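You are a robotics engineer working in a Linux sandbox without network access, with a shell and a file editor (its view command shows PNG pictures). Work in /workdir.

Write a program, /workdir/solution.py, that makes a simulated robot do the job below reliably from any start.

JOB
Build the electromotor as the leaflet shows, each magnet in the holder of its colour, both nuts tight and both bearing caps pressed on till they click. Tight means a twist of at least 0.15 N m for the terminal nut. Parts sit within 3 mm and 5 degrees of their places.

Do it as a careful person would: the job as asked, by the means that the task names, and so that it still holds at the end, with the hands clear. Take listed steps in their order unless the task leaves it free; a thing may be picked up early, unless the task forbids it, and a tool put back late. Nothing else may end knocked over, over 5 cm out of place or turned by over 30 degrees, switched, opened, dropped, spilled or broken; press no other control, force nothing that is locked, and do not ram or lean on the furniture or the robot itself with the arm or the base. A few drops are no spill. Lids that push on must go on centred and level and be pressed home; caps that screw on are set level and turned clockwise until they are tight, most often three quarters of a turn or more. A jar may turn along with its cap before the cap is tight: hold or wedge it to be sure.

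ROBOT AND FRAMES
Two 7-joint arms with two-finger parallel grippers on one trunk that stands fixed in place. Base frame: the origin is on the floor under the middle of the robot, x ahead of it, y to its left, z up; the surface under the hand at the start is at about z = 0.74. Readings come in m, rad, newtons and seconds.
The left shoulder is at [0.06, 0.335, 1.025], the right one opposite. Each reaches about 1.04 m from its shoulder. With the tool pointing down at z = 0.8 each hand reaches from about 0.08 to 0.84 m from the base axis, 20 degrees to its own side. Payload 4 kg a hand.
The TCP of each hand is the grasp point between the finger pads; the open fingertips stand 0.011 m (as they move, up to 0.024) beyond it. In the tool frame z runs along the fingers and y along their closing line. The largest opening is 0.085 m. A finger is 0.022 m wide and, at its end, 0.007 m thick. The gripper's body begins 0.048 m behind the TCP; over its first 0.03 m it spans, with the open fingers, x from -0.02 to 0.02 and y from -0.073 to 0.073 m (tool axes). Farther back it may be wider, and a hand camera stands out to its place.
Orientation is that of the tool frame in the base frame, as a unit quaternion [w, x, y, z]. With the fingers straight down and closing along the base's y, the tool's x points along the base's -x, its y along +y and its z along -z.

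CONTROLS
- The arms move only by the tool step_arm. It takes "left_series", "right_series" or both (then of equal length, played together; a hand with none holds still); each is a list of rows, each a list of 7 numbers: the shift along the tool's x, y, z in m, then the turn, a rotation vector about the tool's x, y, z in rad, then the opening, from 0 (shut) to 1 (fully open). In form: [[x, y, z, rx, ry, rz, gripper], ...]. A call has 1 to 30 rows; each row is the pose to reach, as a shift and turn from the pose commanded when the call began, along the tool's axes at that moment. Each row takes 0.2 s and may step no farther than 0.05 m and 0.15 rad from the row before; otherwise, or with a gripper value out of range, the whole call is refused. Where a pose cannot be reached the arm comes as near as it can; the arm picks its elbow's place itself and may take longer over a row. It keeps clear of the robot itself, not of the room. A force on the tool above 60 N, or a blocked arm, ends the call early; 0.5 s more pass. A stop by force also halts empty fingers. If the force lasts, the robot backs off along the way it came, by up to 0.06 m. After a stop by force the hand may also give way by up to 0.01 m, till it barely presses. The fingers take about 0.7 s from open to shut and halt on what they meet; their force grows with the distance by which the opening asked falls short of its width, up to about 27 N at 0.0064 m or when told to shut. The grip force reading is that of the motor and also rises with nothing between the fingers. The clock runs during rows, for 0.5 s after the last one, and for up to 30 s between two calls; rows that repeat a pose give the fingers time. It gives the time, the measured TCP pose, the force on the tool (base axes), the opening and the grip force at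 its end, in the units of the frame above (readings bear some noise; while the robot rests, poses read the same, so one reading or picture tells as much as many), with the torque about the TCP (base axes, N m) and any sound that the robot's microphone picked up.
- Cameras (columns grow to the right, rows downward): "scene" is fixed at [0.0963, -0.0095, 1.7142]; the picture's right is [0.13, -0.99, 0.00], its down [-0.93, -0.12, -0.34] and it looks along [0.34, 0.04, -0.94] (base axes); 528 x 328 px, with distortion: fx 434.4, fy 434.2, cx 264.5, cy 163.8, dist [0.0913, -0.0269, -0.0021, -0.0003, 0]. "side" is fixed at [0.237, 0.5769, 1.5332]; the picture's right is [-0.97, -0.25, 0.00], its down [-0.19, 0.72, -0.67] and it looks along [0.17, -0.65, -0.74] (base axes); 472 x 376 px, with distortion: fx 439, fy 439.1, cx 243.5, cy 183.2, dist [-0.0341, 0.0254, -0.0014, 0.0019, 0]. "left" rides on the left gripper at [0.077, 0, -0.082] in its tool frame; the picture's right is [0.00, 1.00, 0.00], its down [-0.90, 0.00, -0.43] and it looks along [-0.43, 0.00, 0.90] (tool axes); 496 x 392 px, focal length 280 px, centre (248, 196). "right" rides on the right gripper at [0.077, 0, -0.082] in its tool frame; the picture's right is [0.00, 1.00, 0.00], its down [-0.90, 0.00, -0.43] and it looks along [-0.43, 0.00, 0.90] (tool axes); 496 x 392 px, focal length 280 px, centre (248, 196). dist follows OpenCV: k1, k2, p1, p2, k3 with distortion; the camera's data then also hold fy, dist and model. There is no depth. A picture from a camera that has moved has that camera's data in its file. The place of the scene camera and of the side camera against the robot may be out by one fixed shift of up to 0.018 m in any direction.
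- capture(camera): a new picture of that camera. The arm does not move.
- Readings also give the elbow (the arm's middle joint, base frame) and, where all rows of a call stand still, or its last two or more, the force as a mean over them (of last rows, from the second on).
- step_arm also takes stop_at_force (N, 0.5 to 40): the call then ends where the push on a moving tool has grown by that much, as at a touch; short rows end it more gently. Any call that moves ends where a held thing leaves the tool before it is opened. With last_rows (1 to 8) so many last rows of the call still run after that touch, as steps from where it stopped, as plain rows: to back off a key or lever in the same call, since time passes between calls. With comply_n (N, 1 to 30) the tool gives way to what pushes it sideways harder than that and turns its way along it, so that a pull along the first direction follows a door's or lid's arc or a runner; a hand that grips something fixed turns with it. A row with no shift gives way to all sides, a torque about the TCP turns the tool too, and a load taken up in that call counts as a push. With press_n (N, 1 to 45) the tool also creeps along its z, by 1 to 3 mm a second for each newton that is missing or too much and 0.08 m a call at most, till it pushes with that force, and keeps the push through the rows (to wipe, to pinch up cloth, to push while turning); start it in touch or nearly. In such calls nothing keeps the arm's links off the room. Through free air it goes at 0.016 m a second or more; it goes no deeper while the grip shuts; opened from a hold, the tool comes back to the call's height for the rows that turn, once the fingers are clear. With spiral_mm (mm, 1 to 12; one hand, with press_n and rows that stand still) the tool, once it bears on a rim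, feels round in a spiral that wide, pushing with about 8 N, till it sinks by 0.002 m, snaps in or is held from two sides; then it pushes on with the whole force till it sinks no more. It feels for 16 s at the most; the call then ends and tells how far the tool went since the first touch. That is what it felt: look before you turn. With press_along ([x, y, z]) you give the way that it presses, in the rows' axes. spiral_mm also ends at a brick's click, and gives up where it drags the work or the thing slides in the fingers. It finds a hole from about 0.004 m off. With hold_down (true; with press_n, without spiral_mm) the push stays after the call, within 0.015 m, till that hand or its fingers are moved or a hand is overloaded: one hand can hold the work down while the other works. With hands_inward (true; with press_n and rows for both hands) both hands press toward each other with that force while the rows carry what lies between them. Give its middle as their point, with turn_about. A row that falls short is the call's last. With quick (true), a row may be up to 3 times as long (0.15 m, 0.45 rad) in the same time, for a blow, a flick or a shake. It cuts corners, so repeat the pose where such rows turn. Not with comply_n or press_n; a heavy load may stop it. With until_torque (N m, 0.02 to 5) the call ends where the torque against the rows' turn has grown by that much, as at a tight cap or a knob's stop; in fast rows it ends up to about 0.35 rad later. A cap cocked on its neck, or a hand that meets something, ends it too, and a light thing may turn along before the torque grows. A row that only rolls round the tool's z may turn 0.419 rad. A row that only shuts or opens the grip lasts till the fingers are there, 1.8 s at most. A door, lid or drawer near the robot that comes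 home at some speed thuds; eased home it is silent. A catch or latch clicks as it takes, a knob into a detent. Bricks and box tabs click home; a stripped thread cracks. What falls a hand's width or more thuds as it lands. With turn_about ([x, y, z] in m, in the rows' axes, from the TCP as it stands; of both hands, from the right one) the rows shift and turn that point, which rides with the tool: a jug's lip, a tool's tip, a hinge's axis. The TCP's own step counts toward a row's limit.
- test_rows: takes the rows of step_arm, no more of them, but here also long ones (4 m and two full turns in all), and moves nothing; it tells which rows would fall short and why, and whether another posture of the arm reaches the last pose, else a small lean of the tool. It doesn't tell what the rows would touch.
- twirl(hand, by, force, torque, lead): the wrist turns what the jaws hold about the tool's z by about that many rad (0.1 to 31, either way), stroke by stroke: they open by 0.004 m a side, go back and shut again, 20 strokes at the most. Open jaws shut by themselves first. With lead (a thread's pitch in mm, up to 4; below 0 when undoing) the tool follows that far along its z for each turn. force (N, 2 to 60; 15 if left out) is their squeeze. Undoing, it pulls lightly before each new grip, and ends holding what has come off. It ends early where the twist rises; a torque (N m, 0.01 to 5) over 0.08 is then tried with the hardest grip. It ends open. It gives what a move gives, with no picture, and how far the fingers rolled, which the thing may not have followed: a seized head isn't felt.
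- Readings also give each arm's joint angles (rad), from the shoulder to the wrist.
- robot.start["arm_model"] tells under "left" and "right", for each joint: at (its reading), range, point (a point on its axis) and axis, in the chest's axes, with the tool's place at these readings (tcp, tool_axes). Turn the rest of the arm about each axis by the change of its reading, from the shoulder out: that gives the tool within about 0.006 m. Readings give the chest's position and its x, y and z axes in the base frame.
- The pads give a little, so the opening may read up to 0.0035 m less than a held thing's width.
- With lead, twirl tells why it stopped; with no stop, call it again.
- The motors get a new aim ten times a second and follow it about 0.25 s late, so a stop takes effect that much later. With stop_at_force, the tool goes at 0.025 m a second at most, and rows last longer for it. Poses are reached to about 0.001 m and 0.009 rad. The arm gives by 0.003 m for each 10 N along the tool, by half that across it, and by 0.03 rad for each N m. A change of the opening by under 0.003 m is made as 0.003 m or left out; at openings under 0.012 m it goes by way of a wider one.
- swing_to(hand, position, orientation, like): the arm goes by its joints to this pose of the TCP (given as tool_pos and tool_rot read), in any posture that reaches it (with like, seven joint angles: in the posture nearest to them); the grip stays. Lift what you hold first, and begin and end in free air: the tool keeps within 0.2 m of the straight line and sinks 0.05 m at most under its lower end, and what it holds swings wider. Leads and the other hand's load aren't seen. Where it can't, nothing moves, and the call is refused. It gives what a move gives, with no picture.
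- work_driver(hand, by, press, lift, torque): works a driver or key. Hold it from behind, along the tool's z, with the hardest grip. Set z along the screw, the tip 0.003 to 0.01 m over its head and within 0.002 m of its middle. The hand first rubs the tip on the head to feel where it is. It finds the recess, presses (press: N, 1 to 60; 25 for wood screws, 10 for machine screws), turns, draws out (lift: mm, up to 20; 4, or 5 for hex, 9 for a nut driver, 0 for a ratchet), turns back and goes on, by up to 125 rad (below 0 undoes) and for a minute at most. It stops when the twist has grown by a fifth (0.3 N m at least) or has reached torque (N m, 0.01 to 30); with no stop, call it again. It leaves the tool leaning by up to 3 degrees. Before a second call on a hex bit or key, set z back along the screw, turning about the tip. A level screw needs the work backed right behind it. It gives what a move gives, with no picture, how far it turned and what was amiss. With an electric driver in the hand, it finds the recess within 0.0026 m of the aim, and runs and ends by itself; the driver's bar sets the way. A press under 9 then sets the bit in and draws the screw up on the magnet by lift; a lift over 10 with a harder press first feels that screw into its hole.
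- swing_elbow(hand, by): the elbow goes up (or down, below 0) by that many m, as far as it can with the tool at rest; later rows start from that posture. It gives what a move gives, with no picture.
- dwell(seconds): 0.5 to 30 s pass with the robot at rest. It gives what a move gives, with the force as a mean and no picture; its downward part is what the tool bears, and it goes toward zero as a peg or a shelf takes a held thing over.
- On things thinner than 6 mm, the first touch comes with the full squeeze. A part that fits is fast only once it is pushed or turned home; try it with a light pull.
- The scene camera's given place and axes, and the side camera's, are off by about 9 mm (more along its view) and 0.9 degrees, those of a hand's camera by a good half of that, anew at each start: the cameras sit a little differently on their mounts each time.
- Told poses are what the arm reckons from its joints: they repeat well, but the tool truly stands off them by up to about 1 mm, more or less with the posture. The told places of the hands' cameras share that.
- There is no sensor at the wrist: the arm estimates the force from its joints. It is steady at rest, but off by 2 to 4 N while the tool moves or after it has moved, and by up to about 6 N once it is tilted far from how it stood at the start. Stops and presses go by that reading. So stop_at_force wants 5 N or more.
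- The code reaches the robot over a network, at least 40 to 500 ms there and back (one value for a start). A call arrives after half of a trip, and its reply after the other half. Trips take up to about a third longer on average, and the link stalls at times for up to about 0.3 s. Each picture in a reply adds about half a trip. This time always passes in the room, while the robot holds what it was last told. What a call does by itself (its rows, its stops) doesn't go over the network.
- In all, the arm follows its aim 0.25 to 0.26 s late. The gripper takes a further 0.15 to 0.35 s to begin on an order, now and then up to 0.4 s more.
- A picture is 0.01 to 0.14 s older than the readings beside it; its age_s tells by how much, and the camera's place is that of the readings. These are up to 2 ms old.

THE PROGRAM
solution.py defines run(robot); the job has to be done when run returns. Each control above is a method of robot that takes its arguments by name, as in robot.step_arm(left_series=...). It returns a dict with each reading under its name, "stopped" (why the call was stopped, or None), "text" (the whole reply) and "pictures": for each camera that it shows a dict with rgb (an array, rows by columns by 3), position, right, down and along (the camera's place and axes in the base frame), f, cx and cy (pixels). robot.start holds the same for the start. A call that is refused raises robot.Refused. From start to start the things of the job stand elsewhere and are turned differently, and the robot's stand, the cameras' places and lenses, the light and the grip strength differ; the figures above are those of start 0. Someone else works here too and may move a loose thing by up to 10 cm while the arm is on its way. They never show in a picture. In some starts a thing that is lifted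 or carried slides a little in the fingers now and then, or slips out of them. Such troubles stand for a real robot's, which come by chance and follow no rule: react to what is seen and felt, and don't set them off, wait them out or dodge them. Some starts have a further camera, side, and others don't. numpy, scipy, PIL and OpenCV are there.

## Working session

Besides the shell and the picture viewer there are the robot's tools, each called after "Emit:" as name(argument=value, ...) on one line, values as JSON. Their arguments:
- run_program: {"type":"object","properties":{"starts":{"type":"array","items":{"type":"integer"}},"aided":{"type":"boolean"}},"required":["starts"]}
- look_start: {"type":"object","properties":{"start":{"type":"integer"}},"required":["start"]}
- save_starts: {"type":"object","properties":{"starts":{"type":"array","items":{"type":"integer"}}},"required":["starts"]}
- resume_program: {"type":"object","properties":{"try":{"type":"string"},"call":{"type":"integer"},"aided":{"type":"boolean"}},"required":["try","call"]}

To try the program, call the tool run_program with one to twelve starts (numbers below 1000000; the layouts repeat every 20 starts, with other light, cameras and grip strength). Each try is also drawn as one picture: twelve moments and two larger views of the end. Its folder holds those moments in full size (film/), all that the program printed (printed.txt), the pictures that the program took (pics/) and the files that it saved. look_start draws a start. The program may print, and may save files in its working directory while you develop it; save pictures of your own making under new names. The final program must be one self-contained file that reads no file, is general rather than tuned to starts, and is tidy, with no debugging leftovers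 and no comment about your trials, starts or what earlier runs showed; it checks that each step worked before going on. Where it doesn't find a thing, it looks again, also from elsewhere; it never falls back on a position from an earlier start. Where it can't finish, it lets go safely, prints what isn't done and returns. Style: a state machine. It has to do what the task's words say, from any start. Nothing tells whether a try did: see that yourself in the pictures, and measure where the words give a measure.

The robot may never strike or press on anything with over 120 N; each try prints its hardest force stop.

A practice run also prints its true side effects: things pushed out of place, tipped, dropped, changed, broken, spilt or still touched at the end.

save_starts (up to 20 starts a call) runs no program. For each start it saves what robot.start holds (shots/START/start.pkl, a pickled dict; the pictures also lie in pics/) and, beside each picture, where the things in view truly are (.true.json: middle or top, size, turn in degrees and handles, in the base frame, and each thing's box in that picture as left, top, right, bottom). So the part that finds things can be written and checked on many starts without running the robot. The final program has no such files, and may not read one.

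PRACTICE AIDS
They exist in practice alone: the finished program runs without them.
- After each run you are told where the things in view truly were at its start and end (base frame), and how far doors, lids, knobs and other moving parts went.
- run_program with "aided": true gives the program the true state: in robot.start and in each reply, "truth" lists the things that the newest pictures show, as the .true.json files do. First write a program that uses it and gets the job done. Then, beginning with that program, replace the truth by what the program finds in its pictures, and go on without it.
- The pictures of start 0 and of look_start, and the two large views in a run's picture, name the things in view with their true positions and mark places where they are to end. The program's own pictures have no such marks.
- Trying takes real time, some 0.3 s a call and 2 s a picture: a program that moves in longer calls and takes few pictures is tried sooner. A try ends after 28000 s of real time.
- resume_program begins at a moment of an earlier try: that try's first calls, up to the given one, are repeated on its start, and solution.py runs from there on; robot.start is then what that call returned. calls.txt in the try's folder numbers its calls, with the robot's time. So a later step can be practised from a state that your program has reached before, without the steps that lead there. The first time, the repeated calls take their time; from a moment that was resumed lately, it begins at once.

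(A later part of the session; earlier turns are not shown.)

```bash
cd /workdir && sed -n 900,1380p solution.py
```

```text
        """The part's pose in the hand's frame, and its support; it may have slid and swung between the pads."""
        angles = np.arange(8) * math.pi / 8
        change = np.linalg.norm(picture.slopes() @ np.array([np.cos(angles), np.sin(angles)]), axis=2)
        worth = np.sqrt(np.minimum(change, 20))
        few = slice(None, None, len(self.points) // 250 + 1)
        sight = inv(picture.camera) @ picture.hand
        pivot = pose(*carry(held, self.middle))
        grid = itertools.product(np.arange(-14, 14.1, 0.25), np.arange(-9, 9.1, 1.5))
        shifts = np.array([(across + along, 0, across - along) for across, along in grid]) * MM
        guesses = []
        for swing in np.arange(-30, 31, 2) * DEG:
            swung = pivot @ pose(ry=swing) @ inv(pivot) @ held
            pixels = picture.project(carry(sight, carry(swung, self.points[few]) + shifts[:, None]))
            columns, rows = np.moveaxis(np.clip(np.rint(pixels), 0, picture.size - 1).astype(int), 2, 0)
            scores = worth[rows, columns, self.heading[few]].mean(1)
            guesses.append((scores.max(), pose(*shifts[scores.argmax()]) @ swung))
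        guesses = [held] + [guess for _, guess in sorted(guesses, key=lambda guess: -guess[0])[:3]]
        fits = [refine([picture], self, picture.hand @ guess, (3, 0.5, 3, 1, 3, 1), others, (2, 1.5, 1.5),
                       axes=picture.hand) for guess in guesses]
        place, support = max(fits, key=lambda found: found[1] + 0.03 * (found is fits[0]))
        return inv(picture.hand) @ place, support


def find_base(picture, board_z):
    """The motor base, known by its red and blue holders; None if it doesn't show."""
    rim = board_z + 38 * MM
    tints = tints_of(picture)
    reds, blues = ([on_level(picture, blob.mean(0), rim) for blob in blobs(tints[colour])]
                   for colour in ("red", "blue"))
    best, best_support = None, 0.5
    for red in reds:
        for blue in blues:
            across = blue - red
            if abs(np.linalg.norm(across) / MM - 2 * HOLDER_X) > 14:
                continue
            for turn in (0, -8, 8):
                guess = pose(*(red + blue) / 2, rz=math.atan2(across[1], across[0]) + turn * DEG)
                guess = guess @ at(0, -HOLDER_Y, -38)
                guess, _ = refine([picture], BASE, guess, (10, 10, 10, 0, 0, 5), reaches=(8, 6, 4), slide=10)
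                place, support = refine([picture], BASE, guess, (5, 5, 5, 0, 0, 3))
                if support > best_support:
                    best, best_support = place, support
    return best


def over_plate(base, point):
    return (abs(carry(inv(base), point)[:2] / MM) < np.divide(PLATE_SIZE, 2)).all()


def floor_under(base, point):
    """The height of the plate, the board or the table, whichever lies under a point."""
    x, y, _ = carry(inv(base), point) / MM
    over_board = abs(x - BOARD_MIDDLE[0]) < BOARD_SIZE[0] / 2 and abs(y - BOARD_MIDDLE[1]) < BOARD_SIZE[1] / 2
    level = PLATE_TOP if over_plate(base, point) else 0 if over_board else -BOARD_THICKNESS
    return carry(base, np.array([x, y, level]) * MM)[2]


class Part:
    """A part as it was seen; `score` tells how well the pictures bear it out, from 0 to 1."""

    def __init__(self, kind, place, score):
        self.kind, self.place, self.score = kind, place, score
        self.middle = carry(place, kind.shape.middle)
        self.upright = tilt_of(place) < 6 * DEG
        self.solid = kind.shape, place

    def overlaps(self, other):
        return apart(self.middle, other.middle) < 10 or clearance(*self.solid, [other.solid]) < -3


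def without_doubles(parts):
    """Of parts that take up the same room, only the one that explains most stays."""
    kept = []
    for part in sorted(parts, key=lambda part: -part.score * part.kind.shape.radius):
        if not any(part.overlaps(other) for other in kept):
            kept.append(part)
    return kept


def colouring(picture, shape, place):
    """The share of a shape's patch in a picture that has its colours."""
    area = silhouette(picture, [(shape, place)]) & ~silhouette(picture, picture.fingers)
    return np.count_nonzero(tinted(picture, shape) & area) / (np.count_nonzero(area) + 1)


def match_blob(picture, blob, kind, floor, others):
    """The part of a kind, lying at the height `floor`, that best explains a blob; or None."""
    shape, centre = kind.shape, blob.mean(0)
    corner = blob.min(0) - 12
    size = blob.max(0) + 12 - corner
    target = np.zeros(size[::-1], bool)
    target[tuple((blob - corner).T[::-1])] = True
    reach = picture.f * shape.radius / np.linalg.norm(on_level(picture, centre, floor) - picture.camera[:3, 3])
    if not 0.5 < np.linalg.norm(blob - centre, axis=1).max() / reach < 2.2:
        return None

    def overlap(place):
        mask = silhouette(picture, [(shape, place)], corner, size)
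        return (mask & target).sum() / (mask | target).sum(), mask

    guesses = []
    for rest, lying in enumerate(kind.rests):
        height = floor + carry(lying, shape.middle)[2]
        spot = on_level(picture, centre, height)
        for yaw in range(0, 360 if rest else kind.twin, 15):
            place = pose(*spot[:2], floor, rz=yaw * DEG) @ lying
            mask = overlap(place)[1]
            if mask.any():
                place = pose(*spot - on_level(picture, np.argwhere(mask).mean(0)[::-1] + corner, height)) @ place
                guesses.append((overlap(place)[0], rest, place))
    guesses.sort(key=lambda guess: -guess[0])
    upright = [guess for guess in guesses[4:] if guess[1] == 0][:2]
    best = None
    for share, rest, place in guesses[:4] + upright:
        if share > 0.4:
            place, support = refine([picture], shape, place, (3, 3, 0, 0, 0, 8), others, (3, 2, 1.5), int(reach / 8))
            coloured = min(colouring(picture, shape, place) / 0.8, 1)
            score = support * overlap(place)[0] * coloured * (0.85 if rest else 1)
            if score > (best.score if best else 0.3):
                best = Part(kind, place, score)
    return best


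def patches(picture, kind, base, known):
    """Blobs in a kind's colours on or beside the board, each with the point on the floor behind it."""
    tints = tints_of(picture)
    ground = tints["green"] | tints["woodlike"] & ~tints["dark"] | silhouette(picture, [(BOARD, base)])
    for blob in blobs(traces(picture, kind.shape, base, known)[0], 60):
        spot = on_level(picture, blob.mean(0), base[2, 3] + 10 * MM)
        x, y, _ = carry(inv(base), spot) / MM
        area = mask_of(picture, blob)
        around = grown(area, 5) & ~grown(area, 2)
        if picture.inside(blob, 1).all() and abs(x) < LEAFLET_X + 30 and abs(y) < 450 and ground[around].mean() > 0.5:
            yield blob, np.r_[spot[:2], floor_under(base, spot)]


def find_parts(picture, kinds, base, known):
    """The parts that show whole and lie on the level, apart from the known things."""
    found = []
    for kind in kinds:
        others = [thing for thing in known if thing[0] is not kind.stand]
        for blob, spot in patches(picture, kind, base, others):
            part = match_blob(picture, blob, kind, spot[2], [(BASE, base), *others])
            if part:
                found.append((part.score * len(blob), part, blob))
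    parts = []
    for _, part, blob in sorted(found, key=first, reverse=True):
        if silhouette(picture, [other.solid for other in parts])[blob[:, 1], blob[:, 0]].mean() < 0.3:
            parts.append(part)
    return parts


def find_clues(picture, kind, base, known):
    """Spots that may belong to a part of this kind however it lies, each with a weight of up to 1."""
    tints = tints_of(picture)
    telling = tints["red"] | tints["copper"] if kind is ARMATURE else tinted(picture, kind.shape)
    for blob, spot in patches(picture, kind, base, known):
        scale = np.linalg.norm(spot - picture.camera[:3, 3]) / picture.f
        area = telling[mask_of(picture, blob)].sum() * (scale / MM) ** 2
        if area > 30 and scale * np.linalg.norm(blob - blob.mean(0), axis=1).max() < 1.6 * kind.shape.radius:
            on_board = spot[2] > base[2, 3] - 10 * MM
            yield min(area / 300, 1) * (1 if on_board else 0.5), on_level(picture, blob.mean(0), spot[2] + 12 * MM)


def likeliest(clues, radius):
    """The weight and the middle of the weightiest group of clues."""
    groups = [[clue for clue in clues if np.linalg.norm(clue[1] - spot) < radius] for _, spot in clues]
    weights, spots = zip(*max(groups, key=lambda group: sum(map(first, group))))
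    return sum(weights), np.average(spots, 0, weights)


def follow(picture, part, known):
    """A part fitted anew where it was last seen; None if it is no longer there."""
    place, support = refine([picture], *part.solid, (3, 3, 0, 0, 0, 6), known, slide=4)
    if support > 0.45 and support + colouring(picture, part.kind.shape, place) > 1.25:
        return Part(part.kind, place, 0.9 * support * (1 if part.upright else 0.85))
    return None


class Outline:
    """The patch that a part makes in a picture, near a spot; places of the part can be rated by it."""

    def __init__(self, picture, shape, spot, base, known):
        seen = carry(inv(picture.camera), spot)
        centre, reach = picture.project(seen), picture.f * (shape.radius + 4 * MM) / np.linalg.norm(seen)
        sure, maybe = traces(picture, shape, base, known)
        pieces, patch = blobs(sure), np.zeros_like(sure)
        if pieces:
            centre = max(pieces, key=lambda blob: np.exp(-((blob - centre) ** 2).sum(1) / reach ** 2).sum()).mean(0)
        for blob in pieces:
            if np.median(np.linalg.norm(blob - centre, axis=1)) < 1.2 * reach:
                patch[blob[:, 1], blob[:, 0]] = True
        self.centre = np.argwhere(patch).mean(0)[::-1] if patch.any() else centre
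        self.picture, self.shape, self.size = picture, shape, np.full(2, int(3.4 * reach))
        self.corner = np.rint(self.centre - self.size / 2)
        self.patch, self.clear = (
            cv2.warpAffine(mask.astype(np.uint8), np.c_[np.eye(2), -self.corner], self.size.tolist()) > 0
            for mask in (patch & ~grown(~(patch | maybe)), ~(patch | sure | maybe)))

    def overlap(self, place):
        mask = silhouette(self.picture, [(self.shape, place)], self.corner, self.size)
        hit, spilt, whole = (np.count_nonzero(m) for m in (mask & self.patch, mask & self.clear, mask))
        return hit / (np.count_nonzero(self.patch) + spilt + 0.1 * (whole - hit - spilt) + 1)


def solve(pictures, kind, spot, base, known, hints):
    """A part that lies near a spot in any way at all, or as hinted, from pictures taken from several sides."""
    shape, chance = kind.shape, np.random.default_rng(0)
    outlines = [Outline(picture, shape, spot, base, known) for picture in pictures]
    eyes = [picture.camera[:3, 3] for picture in pictures]
    rays = [on_level(outline.picture, outline.centre, spot[2]) - eye for outline, eye in zip(outlines, eyes)]
    across = [np.eye(3) - np.outer(ray, ray) / (ray @ ray) for ray in rays]
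    middle = np.linalg.solve(sum(across), sum(matrix @ eye for matrix, eye in zip(across, eyes)))
    pivot = pose(*shape.cloud.mean(0))

    def rated(place):
        return np.mean([outline.overlap(place) for outline in outlines]), place

    def climbed(best, step, tries):
        for _ in range(tries):
            nudge = chance.normal(0, step, 6) * chance.integers(0, 2, 6) * ([MM] * 3 + [3 * DEG] * 3)
            best = max(best, rated(best[1] @ pivot @ pose(*nudge) @ inv(pivot)), key=first)
        return best

    crowd = [rated(pose(*chance.normal(middle, shape.radius / 8), *turn) @ inv(pivot))
             for turn in Rotation.random(1200, chance).as_rotvec()]
    for keep, step, tries in (50, 5, 30), (16, 3, 50), (3, 1.5, 60):
        crowd = [climbed(best, step, tries) for best in sorted(crowd, key=first, reverse=True)[:keep]]
    flips = [pivot @ pose(0, 0, 0, *turn) @ inv(pivot) for turn in math.pi * np.eye(4, 3)]
    guesses = [climbed(rated(place @ flip), 1.5, 40)[1] for _, place in crowd for flip in flips]
    solids, fits = [(BASE, base), *known], []
    for guess in [*hints, *guesses, *(levelled(guess, shape) for guess in guesses)]:
        place, support = refine(pictures, shape, guess, (3, 3, 3, 8, 8, 8), solids, (5, 4, 3, 2, 1.5))
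        shown = sum(len(Sight(*sight_of(picture, shape, place, solids)).points) for picture in pictures)
        sunk = -clearance(shape, place, [(BOARD, base), (PLATE, base)], -1.5) - 1.5
        score = support * math.sqrt(rated(place)[0]) * (sunk < 3)
        fits.append((score * math.sqrt(support * shown) / (1 + sunk / 4), score, place))
    _, score, place = max(fits, key=first)
    return Part(kind, settled(pictures, kind, place), score)


def levelled(place, shape):
    """A shape's place, turned about its middle till its steepest axis stands upright."""
    steepest = max([*place[:3, :3].T, *-place[:3, :3].T], key=lambda axis: axis[2])
    return righting(steepest, carry(place, shape.middle)) @ place


def settled(pictures, kind, place):
    """Of the poses that give a part the same outline, the one to work with."""
    if kind in (NUT, ARMATURE):
        axis = np.array([0, kind is ARMATURE, kind is NUT])
        spun = [place @ pose(0, 0, 0, *axis * angle * DEG) for angle in range(360)]
        place = max(spun, key=lambda T: T[2, 2] - abs(T[2, 0]))
    if kind in (RED_MAGNET, BLUE_MAGNET):
        def paleness(picture, T):
            seen = inv(picture.camera) @ T
            letter = LETTER * [np.sign(inv(seen)[0, 3]), 1, 1]
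            return picture.colours(picture.project(carry(seen, letter)))[:, 1].mean()

        place = max(place, place @ at(z=40) @ pose(rx=math.pi), key=lambda T: sum(paleness(p, T) for p in pictures))
    level = levelled(place, kind.shape)
    return level if np.linalg.norm(unpack(inv(level) @ place)[3:]) < (2 if kind is ARMATURE else 5) * DEG else place


def mount_from_base(pictures, base):
    """The camera's pose on the hand and the base's place, from views of the base from several sides."""
    mount = inv(pictures[0].hand) @ pictures[0].camera
    base = refine(pictures[1:2], BASE, base, (5, 5, 5, 0, 0, 3), reaches=(8, 6, 4, 3, 2), slide=10)[0]

    def scene(v):
        for picture in pictures:
            picture.camera = picture.hand @ mount @ pose(*v[:6])
        fingers = inv(mount @ pose(*v[:6])) @ pose(0, 0, 0, *v[12:])
        return [*(sight_of(picture, BASE, base @ pose(*v[6:12])) for picture in pictures),
                *((pictures[0], finger, fingers) for finger, _ in pictures[0].fingers)]

    v = fit(scene, [0.003] * 3 + [0.01] * 3 + [0.003] * 5 + [0.02] + [0.003] * 3, (6, 5, 4, 3, 2, 1.5))
    return mount @ pose(*v[:6]), base @ pose(*v[6:12])


# ---------------------------------------------------------------- grips for parts that have fallen over
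# A leaning hand takes the part and puts it down leaning the other way: that turns it by a quarter.

MOST_LEAN = 56 * DEG
SLACK = 9.0
# In mm: how much wider than the part the fingers open, how far they must overlap it, and their shifts along it.
ROOMY, TIGHT = (SLACK, 5, (-10, 0, 10)), (4, 2.8, range(-15, 16, 3))


def ways_down(kind, hold, width, gap=0.8):
    """How a part can be put down from a hold, the fingers `gap` mm over the top; upright and low have most merit."""
    ways = []
    for side in kind.sides:
        T = side @ hold
        if tilt_of(T) < MOST_LEAN and abs(T[2, 1]) < 0.2 and heights(hand_at(T, width)).min() > gap * MM:
            height = carry(side, kind.shape.middle)[2] / MM
            ways.append((12 * side[2, 2] - 2 * (tilt_of(T) / MOST_LEAN) ** 4 - height / 10, side))
    return sorted(ways, key=first, reverse=True)


def pinches(part, least_bite, asides):
    """Grips on a part's main body from all sides: their merit, the hand's pose on the part, and the width."""
    kind, body = part.kind, part.kind.shape.corners[0]
    middle = (body.min(0) + body.max(0)) / 2
    frames = [at(yaw=yaw) for yaw in range(0, 360, min(kind.twin, 90))]
    frames += [pose(rx=math.pi / 2), pose(rx=-math.pi / 2)]
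    for frame, lean, aside in itertools.product(frames, range(0, 360, 10), asides):
        turned = pose(*middle) @ frame @ pose(ry=lean * DEG) @ at(aside)
        tilt = tilt_of(part.place @ turned)
        if tilt > MOST_LEAN:
            continue
        half = carry(inv(turned), body)[:, 1].max() / MM
        x, y, z = carry(inv(turned), kind.shape.cloud).T / MM
        top = min(z[(abs(x) < 9) & (abs(y - face) < 1.2)].max(initial=-99) for face in (half, -half))
        for bite in np.arange(least_bite, min(top + 9, 30), 3):
            span = y[(abs(x) < 11) & (z > top - bite) & (z < top - bite + 38)]
            if np.ptp(span) < 2 * half + 5:
                width = round(np.ptp(span), 1)
                hold = turned @ at(0, (span.max() + span.min()) / 2, top - bite + tip_depth(width))
                for merit, _ in ways_down(kind, hold, width)[:1]:
                    yield merit + min(bite, 14) / 3 - 2 * (tilt / MOST_LEAN) ** 4 - abs(aside) / 10, hold, width


def backed_off(T, distance):
    """A pose of the hand, drawn back by so many mm as steeply as the part between its pads allows."""
    way = np.array([0, 0, 1]) - T[2, 1] * T[:3, 1]
    return pose(*way / np.linalg.norm(way) * distance * MM) @ T


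# ---------------------------------------------------------------- the job

TABLE_Z = 0.74
HOVER, HEADROOM = 88.0, 12.0
LOOKOUTS = (25, 270, 220, 180), (10, 60, 190, 180), (70, 110, 270, 180), (-20, 130, 200, 90), (-60, 250, 260, 230)
PITCH, NUT_RISE, STROKE = 0.8, 5.6, 200.0
MOST_TRIES, MOST_SEARCHES, MOST_TWISTS, MOST_STATES = 12, 6, 6, 400


class Job:
    """The state machine: each state is a method that returns the next one."""

    def __init__(self, robot):
        self.robot, self.sounds, self.chance = robot, [], np.random.default_rng(0)
        self.hands = Hand(robot, "left", self.sounds), Hand(robot, "right", self.sounds)
        self.hand = self.hands[0]
        self.base = None
        self.todo, self.done = list(STEPS), []
        self.loose, self.layout, self.stands, self.blanks, self.blocked = [], [], [], [], []
        self.part = self.hold = self.width = self.seat = self.held = self.imprint = None
        self.pictures = []
        self.tries = self.searches = self.twists = self.turns = self.mishaps = 0

    def run(self):
        state = self.locate
        for _ in range(MOST_STATES):
            try:
                state = state()
            except (Trouble, self.robot.Refused) as trouble:
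                print("trouble:", trouble)
                self.tries += 1
                state = self.recover
            if state is None or self.tries > MOST_TRIES:
                break
        self.finish()

    # ------------------------------------------------------------ what is known

    @property
    def kind(self):
        return self.todo[0][0]

    def fitted(self):
        return [(kind.shape, self.base @ seat) for kind, seat in self.done]

    def others(self):
        """The stands, and all parts but the one that is being fetched."""
        return [*self.fitted(), *self.stands, *(part.solid for part in self.loose if part is not self.part)]

    def obstacles(self):
        return [(BASE, self.base), (PLATE, self.base), (LEAFLET, self.base), *self.others()]

    def note_parts(self, picture):
        """Brings the list of loose parts up to date with a picture; returns those that it shows."""
        kinds = [kind for kind in KINDS if any(kind is step[0] for step in self.todo)]
        seen = find_parts(picture, kinds, self.base, [*self.fitted(), *self.stands])
        hidden, unseen = silhouette(picture, picture.fingers), []
        for old in self.loose:
            rivals = [new for new in seen if apart(old.middle, new.middle) < 15]
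            pixels = picture.project(carry(inv(picture.camera) @ old.place, old.kind.shape.cloud))
            if picture.inside(pixels).all() and hidden[tuple(pixels.astype(int).T[::-1])].mean() < 0.1:
                again = follow(picture, old, [(BASE, self.base), *self.fitted()])
                if again and all(again.score > rival.score for rival in rivals):
                    seen = [new for new in seen if new not in rivals] + [again]
            elif not any(rival.kind is old.kind for rival in rivals):
                unseen.append(old)
        self.loose = without_doubles(seen + unseen)
        return [part for part in seen if part in self.loose]

    def looked_in_vain(self, point):
        return any(apart(point, blank) < 20 for blank in self.blanks)

    def on_offer(self):
        """The loose parts of the kind that the step needs."""
        return [part for part in self.loose if part.kind is self.kind and not self.looked_in_vain(part.middle)]

    def one_is_missing(self):
        return len(self.on_offer()) < sum(kind is self.kind for kind, _ in self.todo)

    def as_laid_out(self, part):
        return not self.tries and part.upright and any(apart(part.middle, middle) < 8 for middle in self.layout)

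    def off_seat(self, place):
        return self.kind.off(self.base @ self.todo[0][1], place)

    def sits(self, kind, seat, pictures, spread):
        """Whether pictures show a part in its seat."""
        others = [(other.shape, self.base @ place) for other, place in self.done if place is not seat]
        place, support = refine(pictures, kind.shape, self.base @ seat, spread, [(BASE, self.base), *others])
        sideways, height, turn = kind.off(self.base @ seat, place)
        return support > 0.45 and math.hypot(sideways, height) < 2.8 and turn < 4.5

    def height(self):
        """How far the held part stands above its seat, in mm."""
        return self.off_seat(self.hand.pose @ self.held)[1]

    def clicked(self):
        return any("snap" in sound or "click" in sound for sound in self.sounds)

    def is_fast(self):
        """Whether the held part is already joined to the motor, so that it must not be lifted."""
        sideways, height, _ = self.off_seat(self.hand.pose @ self.held)
        return sideways < 4 and height < NUT_RISE + 2 and (self.kind is NUT or self.kind is CAP and self.clicked())

    # ------------------------------------------------------------ moving about

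    def lookout(self, hand, x, y, z, yaw):
        return self.base @ at(x, hand.sign * y, z, hand.sign * yaw)

    def raised(self, T):
        """A pose of the hand, lifted till it and its load clear everything, leaning or upright."""
        things = [*hand_at(T, self.hand.opening), *hand_at(straight(T), self.hand.opening)]
        if self.held is not None:
            things += [(self.kind.shape, U @ self.held) for U in (T, straight(T))]
        standing = [(BRUSH.shape, self.base), *self.fitted(), *(part.solid for part in self.loose)]
        top = heights(standing).max() + HEADROOM * (1 + math.sin(tilt_of(T))) * MM
        return pose(z=max(0, top - heights(things).min())) @ T

    def pass_through(self, *stages):
        for stage in stages:
            if not self.hand.near(stage, 3, 1.5):
                self.hand.travel(stage)

    def rise(self):
        """Straight up to where nothing is in the way, and then upright."""
        over = self.raised(self.hand.pose)
        self.pass_through(over, straight(over) if tilt_of(over) > 10 * DEG else over)

    def fly(self, *goals):
        """Up, across, and gently down through the goals."""
        self.rise()
        over = self.raised(goals[0])
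        self.pass_through(straight(over) if tilt_of(over) > 10 * DEG else over, over)
        if not self.hand.near(goals[-1], 4, 2):
            self.hand.feel_to(*goals)

    def view(self, goal):
        """A picture from this pose, with the fingers out of the way."""
        self.rise()
        self.hand.asked = FULL_OPENING
        self.fly(goal)
        return self.hand.look()

    def look_round(self, spot, radius, turned=0):
        """Pictures of a spot from three sides, with the wrist near mid range at the last."""
        x, y, z = carry(inv(self.base), spot) / MM
        over = self.base @ at(min(x, LEAFLET_X - 50), y, z + 80 + 0.7 * radius / MM)
        middle = (self.hand.bearing(over) - yaw_of(over)) / DEG + 180 + turned
        side = 1 if self.hand.turn_to(over @ at(yaw=middle)) < 0 else -1
        return [self.view(self.raised(over @ at(yaw=middle + turn))) for turn in (115 * side, -115 * side, 0)]

    def park(self):
```

```bash
cd /workdir && sed -n 1380,1850p solution.py
```

```text
    def park(self):
        self.rise()
        self.hand.asked = FULL_OPENING
        self.fly(self.lookout(self.hand, *LOOKOUTS[0]))

    def use(self, hand):
        """Works on with this hand, in an easy posture; the other one waits at its first lookout."""
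        if hand is not self.hand:
            self.park()
            self.hand = hand
        if hand.cramped():
            self.park()
            hand.loosen()

    def let_go(self):
        hand = self.hand
        if hand.holds_something():
            hand.grip(min(hand.opening + 8, FULL_OPENING))
        self.held = None

    # ------------------------------------------------------------ states: getting ready

    def locate(self):
        """Finds the base in the first pictures, or from other places over the table."""
        for spot in [None, *itertools.product((450, 330), (130, 330))]:
            for hand in self.hands:
                if spot:
                    hand.travel(at(spot[0], hand.sign * spot[1], 1080, 90 * hand.sign))
                picture = hand.look()
                if not spot:
                    hand.mount = mount_from_fingers(picture)
                    picture.camera = picture.hand @ hand.mount
                if self.base is None:
                    self.base = find_base(picture, TABLE_Z + BOARD_THICKNESS * MM)
            if self.base is not None:
                return self.calibrate
        print("the motor base is nowhere to be seen")
        return None

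    def calibrate(self):
        """Learns how each camera sits on its hand, and looks over both halves of the board."""
        for hand in self.hands:
            hand.wall = self.base[1, 3] + WALL_Y * MM
            goal = self.lookout(hand, *LOOKOUTS[0])
            hand.travel(pose(z=max(0, hand.pose[2, 3] - goal[2, 3])) @ goal)
        self.loose, levels = [], []
        for hand in self.hands[::-1]:
            self.use(hand)
            pictures = [self.view(self.lookout(hand, 0, 0, height, yaw) @ at(77 - 0.36 * (height + 57)))
                        for yaw, height in ((180, 190), (180, 105), (90, 105), (90, 190))]
            hand.mount, self.base = mount_from_base(pictures, self.base)
            levels.append(self.base[2, 3] / MM)
            self.note_parts(self.view(self.lookout(hand, *LOOKOUTS[0])))
        if np.ptp(levels) > 2.5 + self.tries:
            raise Trouble("the two cameras disagree on the height of the base")
        upright = [part for part in self.loose if part.upright]
        self.layout = [part.middle for part in upright]
        self.stands = [(part.kind.stand, part.place) for part in upright if part.kind.stand]
        return self.choose

    # ------------------------------------------------------------ states: fetching a part

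    def choose(self):
        """Picks a part for the next step, first of all one that has fallen on the base, and a hand for it."""
        if not self.todo:
            return self.inspect
        self.part, self.pictures = None, []
        if self.one_is_missing() and self.searches < MOST_SEARCHES:
            return self.search
        if not self.on_offer():
            print("no " + self.kind.name + " is to be found")
            return None
        self.part = min(self.on_offer(), key=lambda part: (not over_plate(self.base, part.middle), part.score < 0.5,
                                                           apart(part.middle, self.base[:3, 3])))
        across = carry(inv(self.base), self.part.middle)[1] / MM
        self.use(self.hand if abs(across) < 40 else self.hands[0 if across > 0 else 1])
        return self.approach if self.as_laid_out(self.part) else self.examine

    def search(self):
        """Looks over the board from one place after another, till the missing part or a trace of it shows."""
        self.searches += 1
        x, y, _ = carry(inv(self.base), self.hand.pose[:3, 3]) / MM
        views = [(self.hand, np.clip(x, -20, 25), self.hand.sign * y, 200, 180)]
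        views += [(hand, *view) for hand in sorted(self.hands, key=lambda h: h is not self.hand) for view in LOOKOUTS]
        clues, radius = [], self.kind.shape.radius + 8 * MM
        for hand, *view in views:
            self.use(hand)
            picture = self.view(self.lookout(hand, *view) @ at(yaw=20 * (self.searches % 3 - 1)))
            self.note_parts(picture)
            if not self.one_is_missing():
                return self.choose
            clues += [clue for clue in find_clues(picture, self.kind, self.base, self.others())
                      if not self.looked_in_vain(clue[1])]
            if clues and likeliest(clues, radius)[0] > 1.5:
                break
        if clues:
            self.loose.append(Part(self.kind, pose(*likeliest(clues, radius)[1] - self.kind.shape.middle), 0))
        return self.choose

    def whim(self):
        """A random merit that grows with the failed tries, so that the same plan isn't made over and over."""
        return self.chance.uniform(0, max(self.tries - 3, 0))

    def room_to_shut(self, T, width):
        """The room in mm between fingers that shut on the part in this pose and what they must not clamp with it."""
        return room_for(T, width - 4, [*self.others(), *((fitting, self.base) for fitting in FITTINGS)], 6) - 1

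    def plan_hold(self):
        """Chooses the hold from above and the way round that leave most room, here and at the seat."""
        hand, kind, obstacles = self.hand, self.kind, self.obstacles()

        def room(T, opening):
            return room_for(T, opening, obstacles, 5) - hand.strain(T) ** 2 - 20 * (hand.strain(T) > 0.94)

        options = []
        for rank, (tips, width) in enumerate(kind.holds):
            for turn in range(0, 360, min(kind.twin, 180)):
                hold = tips @ at(0, 0, tip_depth(width), turn)
                seats = [self.todo[0][1] @ at(yaw=yaw) for yaw in range(0, 360, kind.twin)]
                there, seat = max(((room(self.base @ seat @ hold, width + 7), seat) for seat in seats), key=first)
                for slack in 16, 8:
                    here = room(self.part.place @ hold, width + slack)
                    if min(here, there, self.room_to_shut(self.part.place @ hold, width)) > -0.5:
                        merit = here + there + slack / 8 - rank / 2 + self.whim()
                        options.append((merit, hold, width, seat, width + slack))
        if options:
            _, self.hold, self.width, self.seat, hand.asked = max(options, key=first)
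        return bool(options)

    def plan_pinch(self, slack, least_bite, asides):
        """Chooses the grip that has room, is in reach, and lets the part be put down nearest to upright."""
        hand, obstacles = self.hand, self.obstacles()
        ground = [(BOARD, self.base), (TABLE, self.base), (PLATE, self.base)]

        def in_sight(T):
            eye, middle = (T @ hand.mount)[:3, 3], self.part.middle[None]
            return not any(shape.hides(carry(inv(U), eye), carry(inv(U), middle), 0)
                           for shape, U in self.others() if shape is not self.kind.stand)

        options = []
        for merit, hold, width in pinches(self.part, least_bite, asides):
            T = self.part.place @ hold
            if hand.strain(T) < 0.92 and room_for(T, width, ground, 1) > 0.8 and in_sight(T):
                room = min(self.room_to_shut(T, width), 3)
                for distance in 0, 8, 18, 32:
                    if room > -1:
                        room = room_for(backed_off(T, distance), width + slack, [self.part.solid, *obstacles], room)
                if room > -1:
                    merit += room - 15 * (room < 0.5) - hand.strain(T) ** 2 + self.whim()
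                    options.append((merit, hold, width))
        out_of_reach = []
        for _, hold, width in sorted(options, key=first, reverse=True):
            if len(out_of_reach) < 40 and not any(np.allclose(hold[:3, :3], turn) for turn in out_of_reach):
                if hand.reaches(self.part.place @ hold):
                    self.hold, self.width, self.seat, hand.asked = hold, width, None, width + slack
                    return True
                out_of_reach.append(hold[:3, :3])
        return False

    def approach(self):
        """Hovers over a part that stood as it was laid out, and sees that it still does."""
        hand = self.hand
        for _ in range(3):
            self.rise()
            if not self.plan_hold():
                break
            goal = self.part.place @ self.hold
            goal[2, 3] = self.base[2, 3] + (HOVER + tip_depth(self.width)) * MM
            if self.pictures and hand.near(goal, 8, 20):
                return self.grasp
            self.fly(goal)
            self.pictures = [hand.look()]
            there = [part for part in self.note_parts(self.pictures[0])
                     if part.kind is self.kind and apart(part.middle, self.part.middle) < 12]
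            if not there:
                self.loose = [part for part in self.loose if part is not self.part]
                return self.choose
            self.part = there[0]
            if not self.as_laid_out(self.part):
                break
        return self.examine

    def study(self, supposed, turned):
        """The part that is being fetched, as pictures from round its supposed place show it."""
        self.pictures = self.look_round(supposed.middle, self.kind.shape.radius, turned)
        self.note_parts(self.pictures[-1])
        mates = [part for part in self.loose if part.kind is self.kind and apart(part.middle, supposed.middle) < 40]
        mate = min(mates, key=lambda part: apart(part.middle, supposed.middle), default=supposed)
        self.loose = [part for part in self.loose if part.kind is not self.kind and part.score > 0.55
                      or min(apart(part.middle, supposed.middle), apart(part.middle, mate.middle)) > 15]
        hints = [supposed.place, mate.place, self.base @ self.todo[0][1]]
        return solve(self.pictures, self.kind, mate.middle, self.base, self.others(), hints)

    def examine(self):
        """Learns just how a part lies that was moved or has fallen; a doubtful find has to show twice."""
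        part = self.part
        for turned in 0, 35, -35:
            spot, part = part.middle, self.study(part, turned)
            if part.score > (0.35 if turned and apart(part.middle, spot) < 3 else 0.55):
                self.part = part
                self.loose = [part, *(other for other in self.loose if not other.overlaps(part))]
                return self.plan
            if part.score < 0.25:
                break
        self.blanks.append(self.part.middle)
        return self.choose

    def plan(self):
        """Finds a way to take that part: as usual if it stands upright, else by a roomy or a tight pinch."""
        if self.part.upright and self.plan_hold() or self.plan_pinch(*ROOMY) or self.plan_pinch(*TIGHT):
            return self.grasp
        raise Trouble("the fingers can't get at the " + self.kind.name)

    def grasp(self):
        """Lowers the open fingers round the part, looks once more, and shuts them."""
        hand, shape, place = self.hand, self.kind.shape, self.part.place
        around = [(BASE, self.base), *self.others()]
        self.fly(backed_off(place @ self.hold, 25), place @ self.hold)
        self.pictures.append(hand.look())
        place, _ = refine(self.pictures, shape, place, (2, 2, 2, 0, 0, 3), around, (6, 4, 3, 2, 1.5))
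        if refine(self.pictures[-1:], shape, place, (1, 1, 1, 1, 1, 2), around)[1] < 0.35:
            raise Trouble("the " + self.kind.name + " is not between the fingers")
        if self.kind is NUT and self.part.upright:
            place = place @ pose(rz=yaw_of(self.part.place) - yaw_of(place))
        if not hand.near(place @ self.hold, 1.5, 1.5):
            hand.feel_to(place @ self.hold)
        hand.grip(0)
        if abs(hand.opening - self.width) > 3:
            raise Trouble("the fingers did not get hold of the " + self.kind.name)
        picture = hand.look()
        place, _ = refine([picture], shape, place, (1, 1, 0, 0, 0, 2), around)
        self.held = inv(picture.hand) @ place
        stand = [(self.kind.stand, place)] if self.kind.stand and self.part.upright else []
        self.imprint = Imprint(picture, shape, place, around + stand)
        self.loose.remove(self.part)
        self.blanks, self.blocked, self.searches, self.mishaps = [], [], 0, 0
        if self.seat is None:
            return self.set_down
        sideways, height, turn = self.off_seat(place)
        if sideways < 3 and height < self.kind.lead and turn < 8:
            yaw = yaw_of(inv(self.base @ self.seat) @ place)
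            self.seat = self.seat @ pose(rz=yaw - wrap(yaw, self.kind.twin * DEG))
            return self.insert
        return self.align

    def check_grip(self):
        if self.hand.opening < self.width - 4:
            raise Trouble("the " + self.kind.name + " slipped out")

    def find_in_hand(self, picture):
        """Follows the held part if it has slid; tells whether it can be made out at all."""
        held, support = self.imprint.find(picture, self.held, [(BASE, self.base), *self.fitted()])
        before, now = (picture.project(carry(inv(self.hand.mount) @ T, self.kind.shape.cloud))
                       for T in (self.held, held))
        if support > 0.5 and np.linalg.norm(now - before, axis=1).max() > 1.5:
            self.held = held
        return support > 0.5

    def free_place(self):
        """Where on its half of the board the hand can put the part down, upright if it can.

        The hand had best lean inward, and so had the part if it is to be taken and turned once more.
        """
        hand, hold, obstacles = self.hand, inv(self.held), self.obstacles()

        def rated(place):
            T, space = place @ hold, clearance(self.kind.shape, place, obstacles, 30)
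            if space < 6 or hand.strain(T) > 0.8 or any(apart(spot, place[:3, 3]) < 45 for spot in self.blocked):
                return -math.inf, place
            room = room_for(T, self.width + SLACK, obstacles, 10)
            inward = -hand.sign * (pose(rz=-hand.bearing(T)) @ (T + place))[1, 2]
            return space / 5 + room / 2 - 20 * (room < 3) + 4 * inward - hand.strain(T) ** 2 + self.whim(), place

        spots = list(itertools.product(range(-70, 91, 32), range(130, 251, 30)))
        for _, side in ways_down(self.kind, hold, self.width, -3):
            options = []
            for yaw in range(0, 360, 30):
                options += sorted((rated(self.lookout(hand, x, y, 0, yaw) @ side) for x, y in spots), key=first)[-3:]
            for merit, place in sorted(options, key=first, reverse=True):
                if merit > -math.inf and hand.reaches(place @ hold):
                    return place
        return self.part.place

    def set_down(self):
        """Puts the held part down on a free spot, to be taken anew."""
        hand = self.hand
        self.seat = None
        self.rise()
        self.check_grip()
        self.find_in_hand(hand.look())
        place = self.free_place()
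        self.blocked.append(place[:3, 3])
        self.fly(at(z=12) @ place @ inv(self.held))
        self.check_grip()
        self.find_in_hand(hand.look())
        goal = place @ inv(self.held)
        sunk = heights([(self.kind.shape, place)]).min() - heights(hand_at(goal, self.width)).min()
        goal = at(z=max(sunk / MM + 0.5, -0.5)) @ goal
        if not hand.at_ease(goal):
            raise Trouble("the arm can't put the " + self.kind.name + " down here")
        hand.move(at(z=6.5) @ goal, goal, pace=3, stop_at_force=7)
        self.let_go()
        self.loose.append(Part(self.kind, place, 0.5))
        self.tries += 1
        return self.choose

    # ------------------------------------------------------------ states: fitting it

    def find_base_again(self, picture, part_place):
        others = [(self.kind.shape, part_place), *self.fitted()]
        base, support = refine([picture], BASE, self.base, (2, 2, 2, 0, 0, 1), others)
        if support < 0.5:
            base, support = refine([picture], BASE, self.base, (8, 8, 2, 0, 0, 4), others, (6, 4, 3, 2, 1.5), 20)
        if support < 0.5:
            raise Trouble("can't make out the base")
        self.base = base

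    def measure(self):
        """Sees where the part sits in the fingers and where the base is; returns the hand's pose for the seat."""
        self.check_grip()
        picture = self.hand.look()
        if not self.find_in_hand(picture):
            raise Trouble("can't make out the " + self.kind.name + " in the fingers")
        self.find_base_again(picture, picture.hand @ self.held)
        return self.base @ self.seat @ inv(self.held)

    def align(self):
        """Brings the part over its seat and measures both, as it may have slid in the fingers."""
        hand, over = self.hand, at(z=self.kind.lead + 10)
        self.sounds.clear()
        self.fly(over @ self.base @ self.seat @ inv(self.held))
        for _ in range(4):
            goal = over @ self.measure()
            if hand.near(goal, 3, 2):
                return self.insert
            hand.feel_to(goal)
        raise Trouble("can't line the " + self.kind.name + " up with its seat")

    def insert(self):
        """Lowers the part till it bears, and pushes it home; if it sticks, feels round for the way in."""
        hand, kind = self.hand, self.kind
        goal = self.base @ self.seat @ inv(self.held)
        home = 2 + NUT_RISE * (kind is NUT) + 1.5 * (kind is CAP)
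        hand.move(at(z=min(self.height(), kind.lead + 3)) @ goal, at(z=-3) @ goal, pace=3, stop_at_force=6)
        self.check_grip()
        hand.press(kind.push)
        if self.height() > home:
            self.measure()
            sideways, height, turn = self.off_seat(hand.pose @ self.held)
            if height > home and sideways < 2.5 and turn < 4:
                hand.press(kind.push + 4, spiral_mm=2)
        self.check_grip()
        if self.height() > home:
            raise Trouble("the " + kind.name + " does not go into its seat")
        self.turns, self.twists = min(self.height() + 2, NUT_RISE) / PITCH + 0.5, 0
        return {NUT: self.screw, CAP: self.click}.get(kind, self.release)

    def over_stud(self, yaw):
        """The hand's pose for turning the nut from straight above."""
        return self.base @ self.todo[0][1] @ at(0, 0, self.height() - self.held[2, 3] / MM, yaw)

    def screw(self):
        """Runs the nut down stroke by stroke, with a grip so light that it slips where the nut sticks."""
        hand, loose, light = self.hand, self.width + 5, self.width - 4.5
        middle = 180 + (hand.bearing(hand.pose) - yaw_of(self.base)) / DEG

        def past_middle():
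            return wrap((yaw_of(hand.pose) - yaw_of(self.base)) / DEG - middle, 360)

        def roll(by, lead):
            rows = max(math.ceil(abs(by) / 23), 1)
            return [at(0, 0, lead * by / 360 * k / rows, by * k / rows) for k in range(1, rows + 1)]

        while self.turns > 0:
            if not hand.near(self.over_stud(middle + past_middle()), 2, 2):
                hand.grip(loose + 2)
                hand.feel_to(self.over_stud(middle + past_middle()))
            if hand.asked > self.width or past_middle() < 0:
                rows = roll(STROKE / 2 - past_middle(), 0)
                hand.play([at(), *rows, rows[-1]], [loose] * (len(rows) + 1) + [light])
            if abs(hand.opening - self.width) > 3:
                raise Trouble("the nut is not on its stud")
            start = past_middle()
            hand.play(roll(-STROKE / 2 - start, PITCH), until_torque=0.5)
            self.turns -= max(start - past_middle(), 30) / 360
        return self.tighten

    def tighten(self):
        """Twists the nut to well above the torque that counts as tight."""
        hand = self.hand
        hand.grip(self.width + 5)
        hand.travel(self.over_stud(200), pace=10)
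        torque = 0.25 if self.twists < 2 else 0.19
        reply = hand.read(self.robot.twirl(hand=hand.side, by=0.8, lead=PITCH, torque=torque, force=25))
        hand.asked = hand.opening
        if "rose to the torque" in str(reply["stopped"]):
            return self.release
        self.twists, self.turns = self.twists + 1, 0.8
        if self.twists < MOST_TWISTS:
            return self.screw
        raise Trouble("the nut does not get tight")

    def click(self):
        """Presses the cap on till it clicks."""
        for force in 22, 30, 40:
            self.check_grip()
            self.hand.press(force)
            if self.clicked():
                self.hand.press(4, rows=5)
                return self.release
        raise Trouble("the cap does not click")

    def release(self):
        """Lets go, rises, and sees that the part sits in its place; in doubt, from three sides."""
        hand, (kind, seat) = self.hand, self.todo[0]
        hand.grip(max(self.width + 7, min(hand.opening, FULL_OPENING)))
        self.held = None
        hand.shift(z=45)
        picture = hand.look()
        self.find_base_again(picture, self.base @ seat)
        if not self.sits(kind, seat, [picture], (0, 0, 3, 2, 2, 2)):
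            pictures = self.look_round(carry(self.base @ seat, kind.shape.middle), kind.shape.radius)
            if not self.sits(kind, seat, pictures, (2, 2, 2, 2, 2, 2)):
                raise Trouble("the " + kind.name + " does not sit in its place")
        self.done.append(self.todo.pop(0))
        self.sounds.clear()
        self.tries = 0
        return self.choose

    # ------------------------------------------------------------ states: trouble, and the end

    def carrying(self):
        self.hand.grip(self.hand.asked)
        return self.held is not None and self.hand.holds_something() and not self.is_fast()

    def recover(self):
        """Tries once more with a part that is still held, then puts it down; else starts the step anew."""
        if not self.layout:
            return self.locate
        if self.carrying():
            self.mishaps += 1
            return self.align if self.seat is not None and self.mishaps < 3 else self.set_down
        self.let_go()
        self.rise()
        return self.choose

    def inspect(self):
        """Looks at the finished motor from three sides, to see that all still sits in its place."""
        pictures = self.look_round((self.base @ at(z=40))[:3, 3], 70 * MM)
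        for kind, seat in self.done:
            if not self.sits(kind, seat, pictures, (1, 1, 1, 1, 1, 1)):
                print("can't confirm that the " + kind.name + " still sits in its place")
        return None

    def unload(self):
        if self.carrying():
            self.set_down()

    def finish(self):
        """Puts down what is held, clears the hand away, and tells what is left to do."""
        for action in [self.unload] * 3 + [self.let_go, self.park] if self.base is not None else []:
            try:
                action()
            except (Trouble, self.robot.Refused) as trouble:
                print("trouble:", trouble)
        for kind, _ in self.todo:
            print("not done:", kind.name)


def run(robot):
    Job(robot).run()
```

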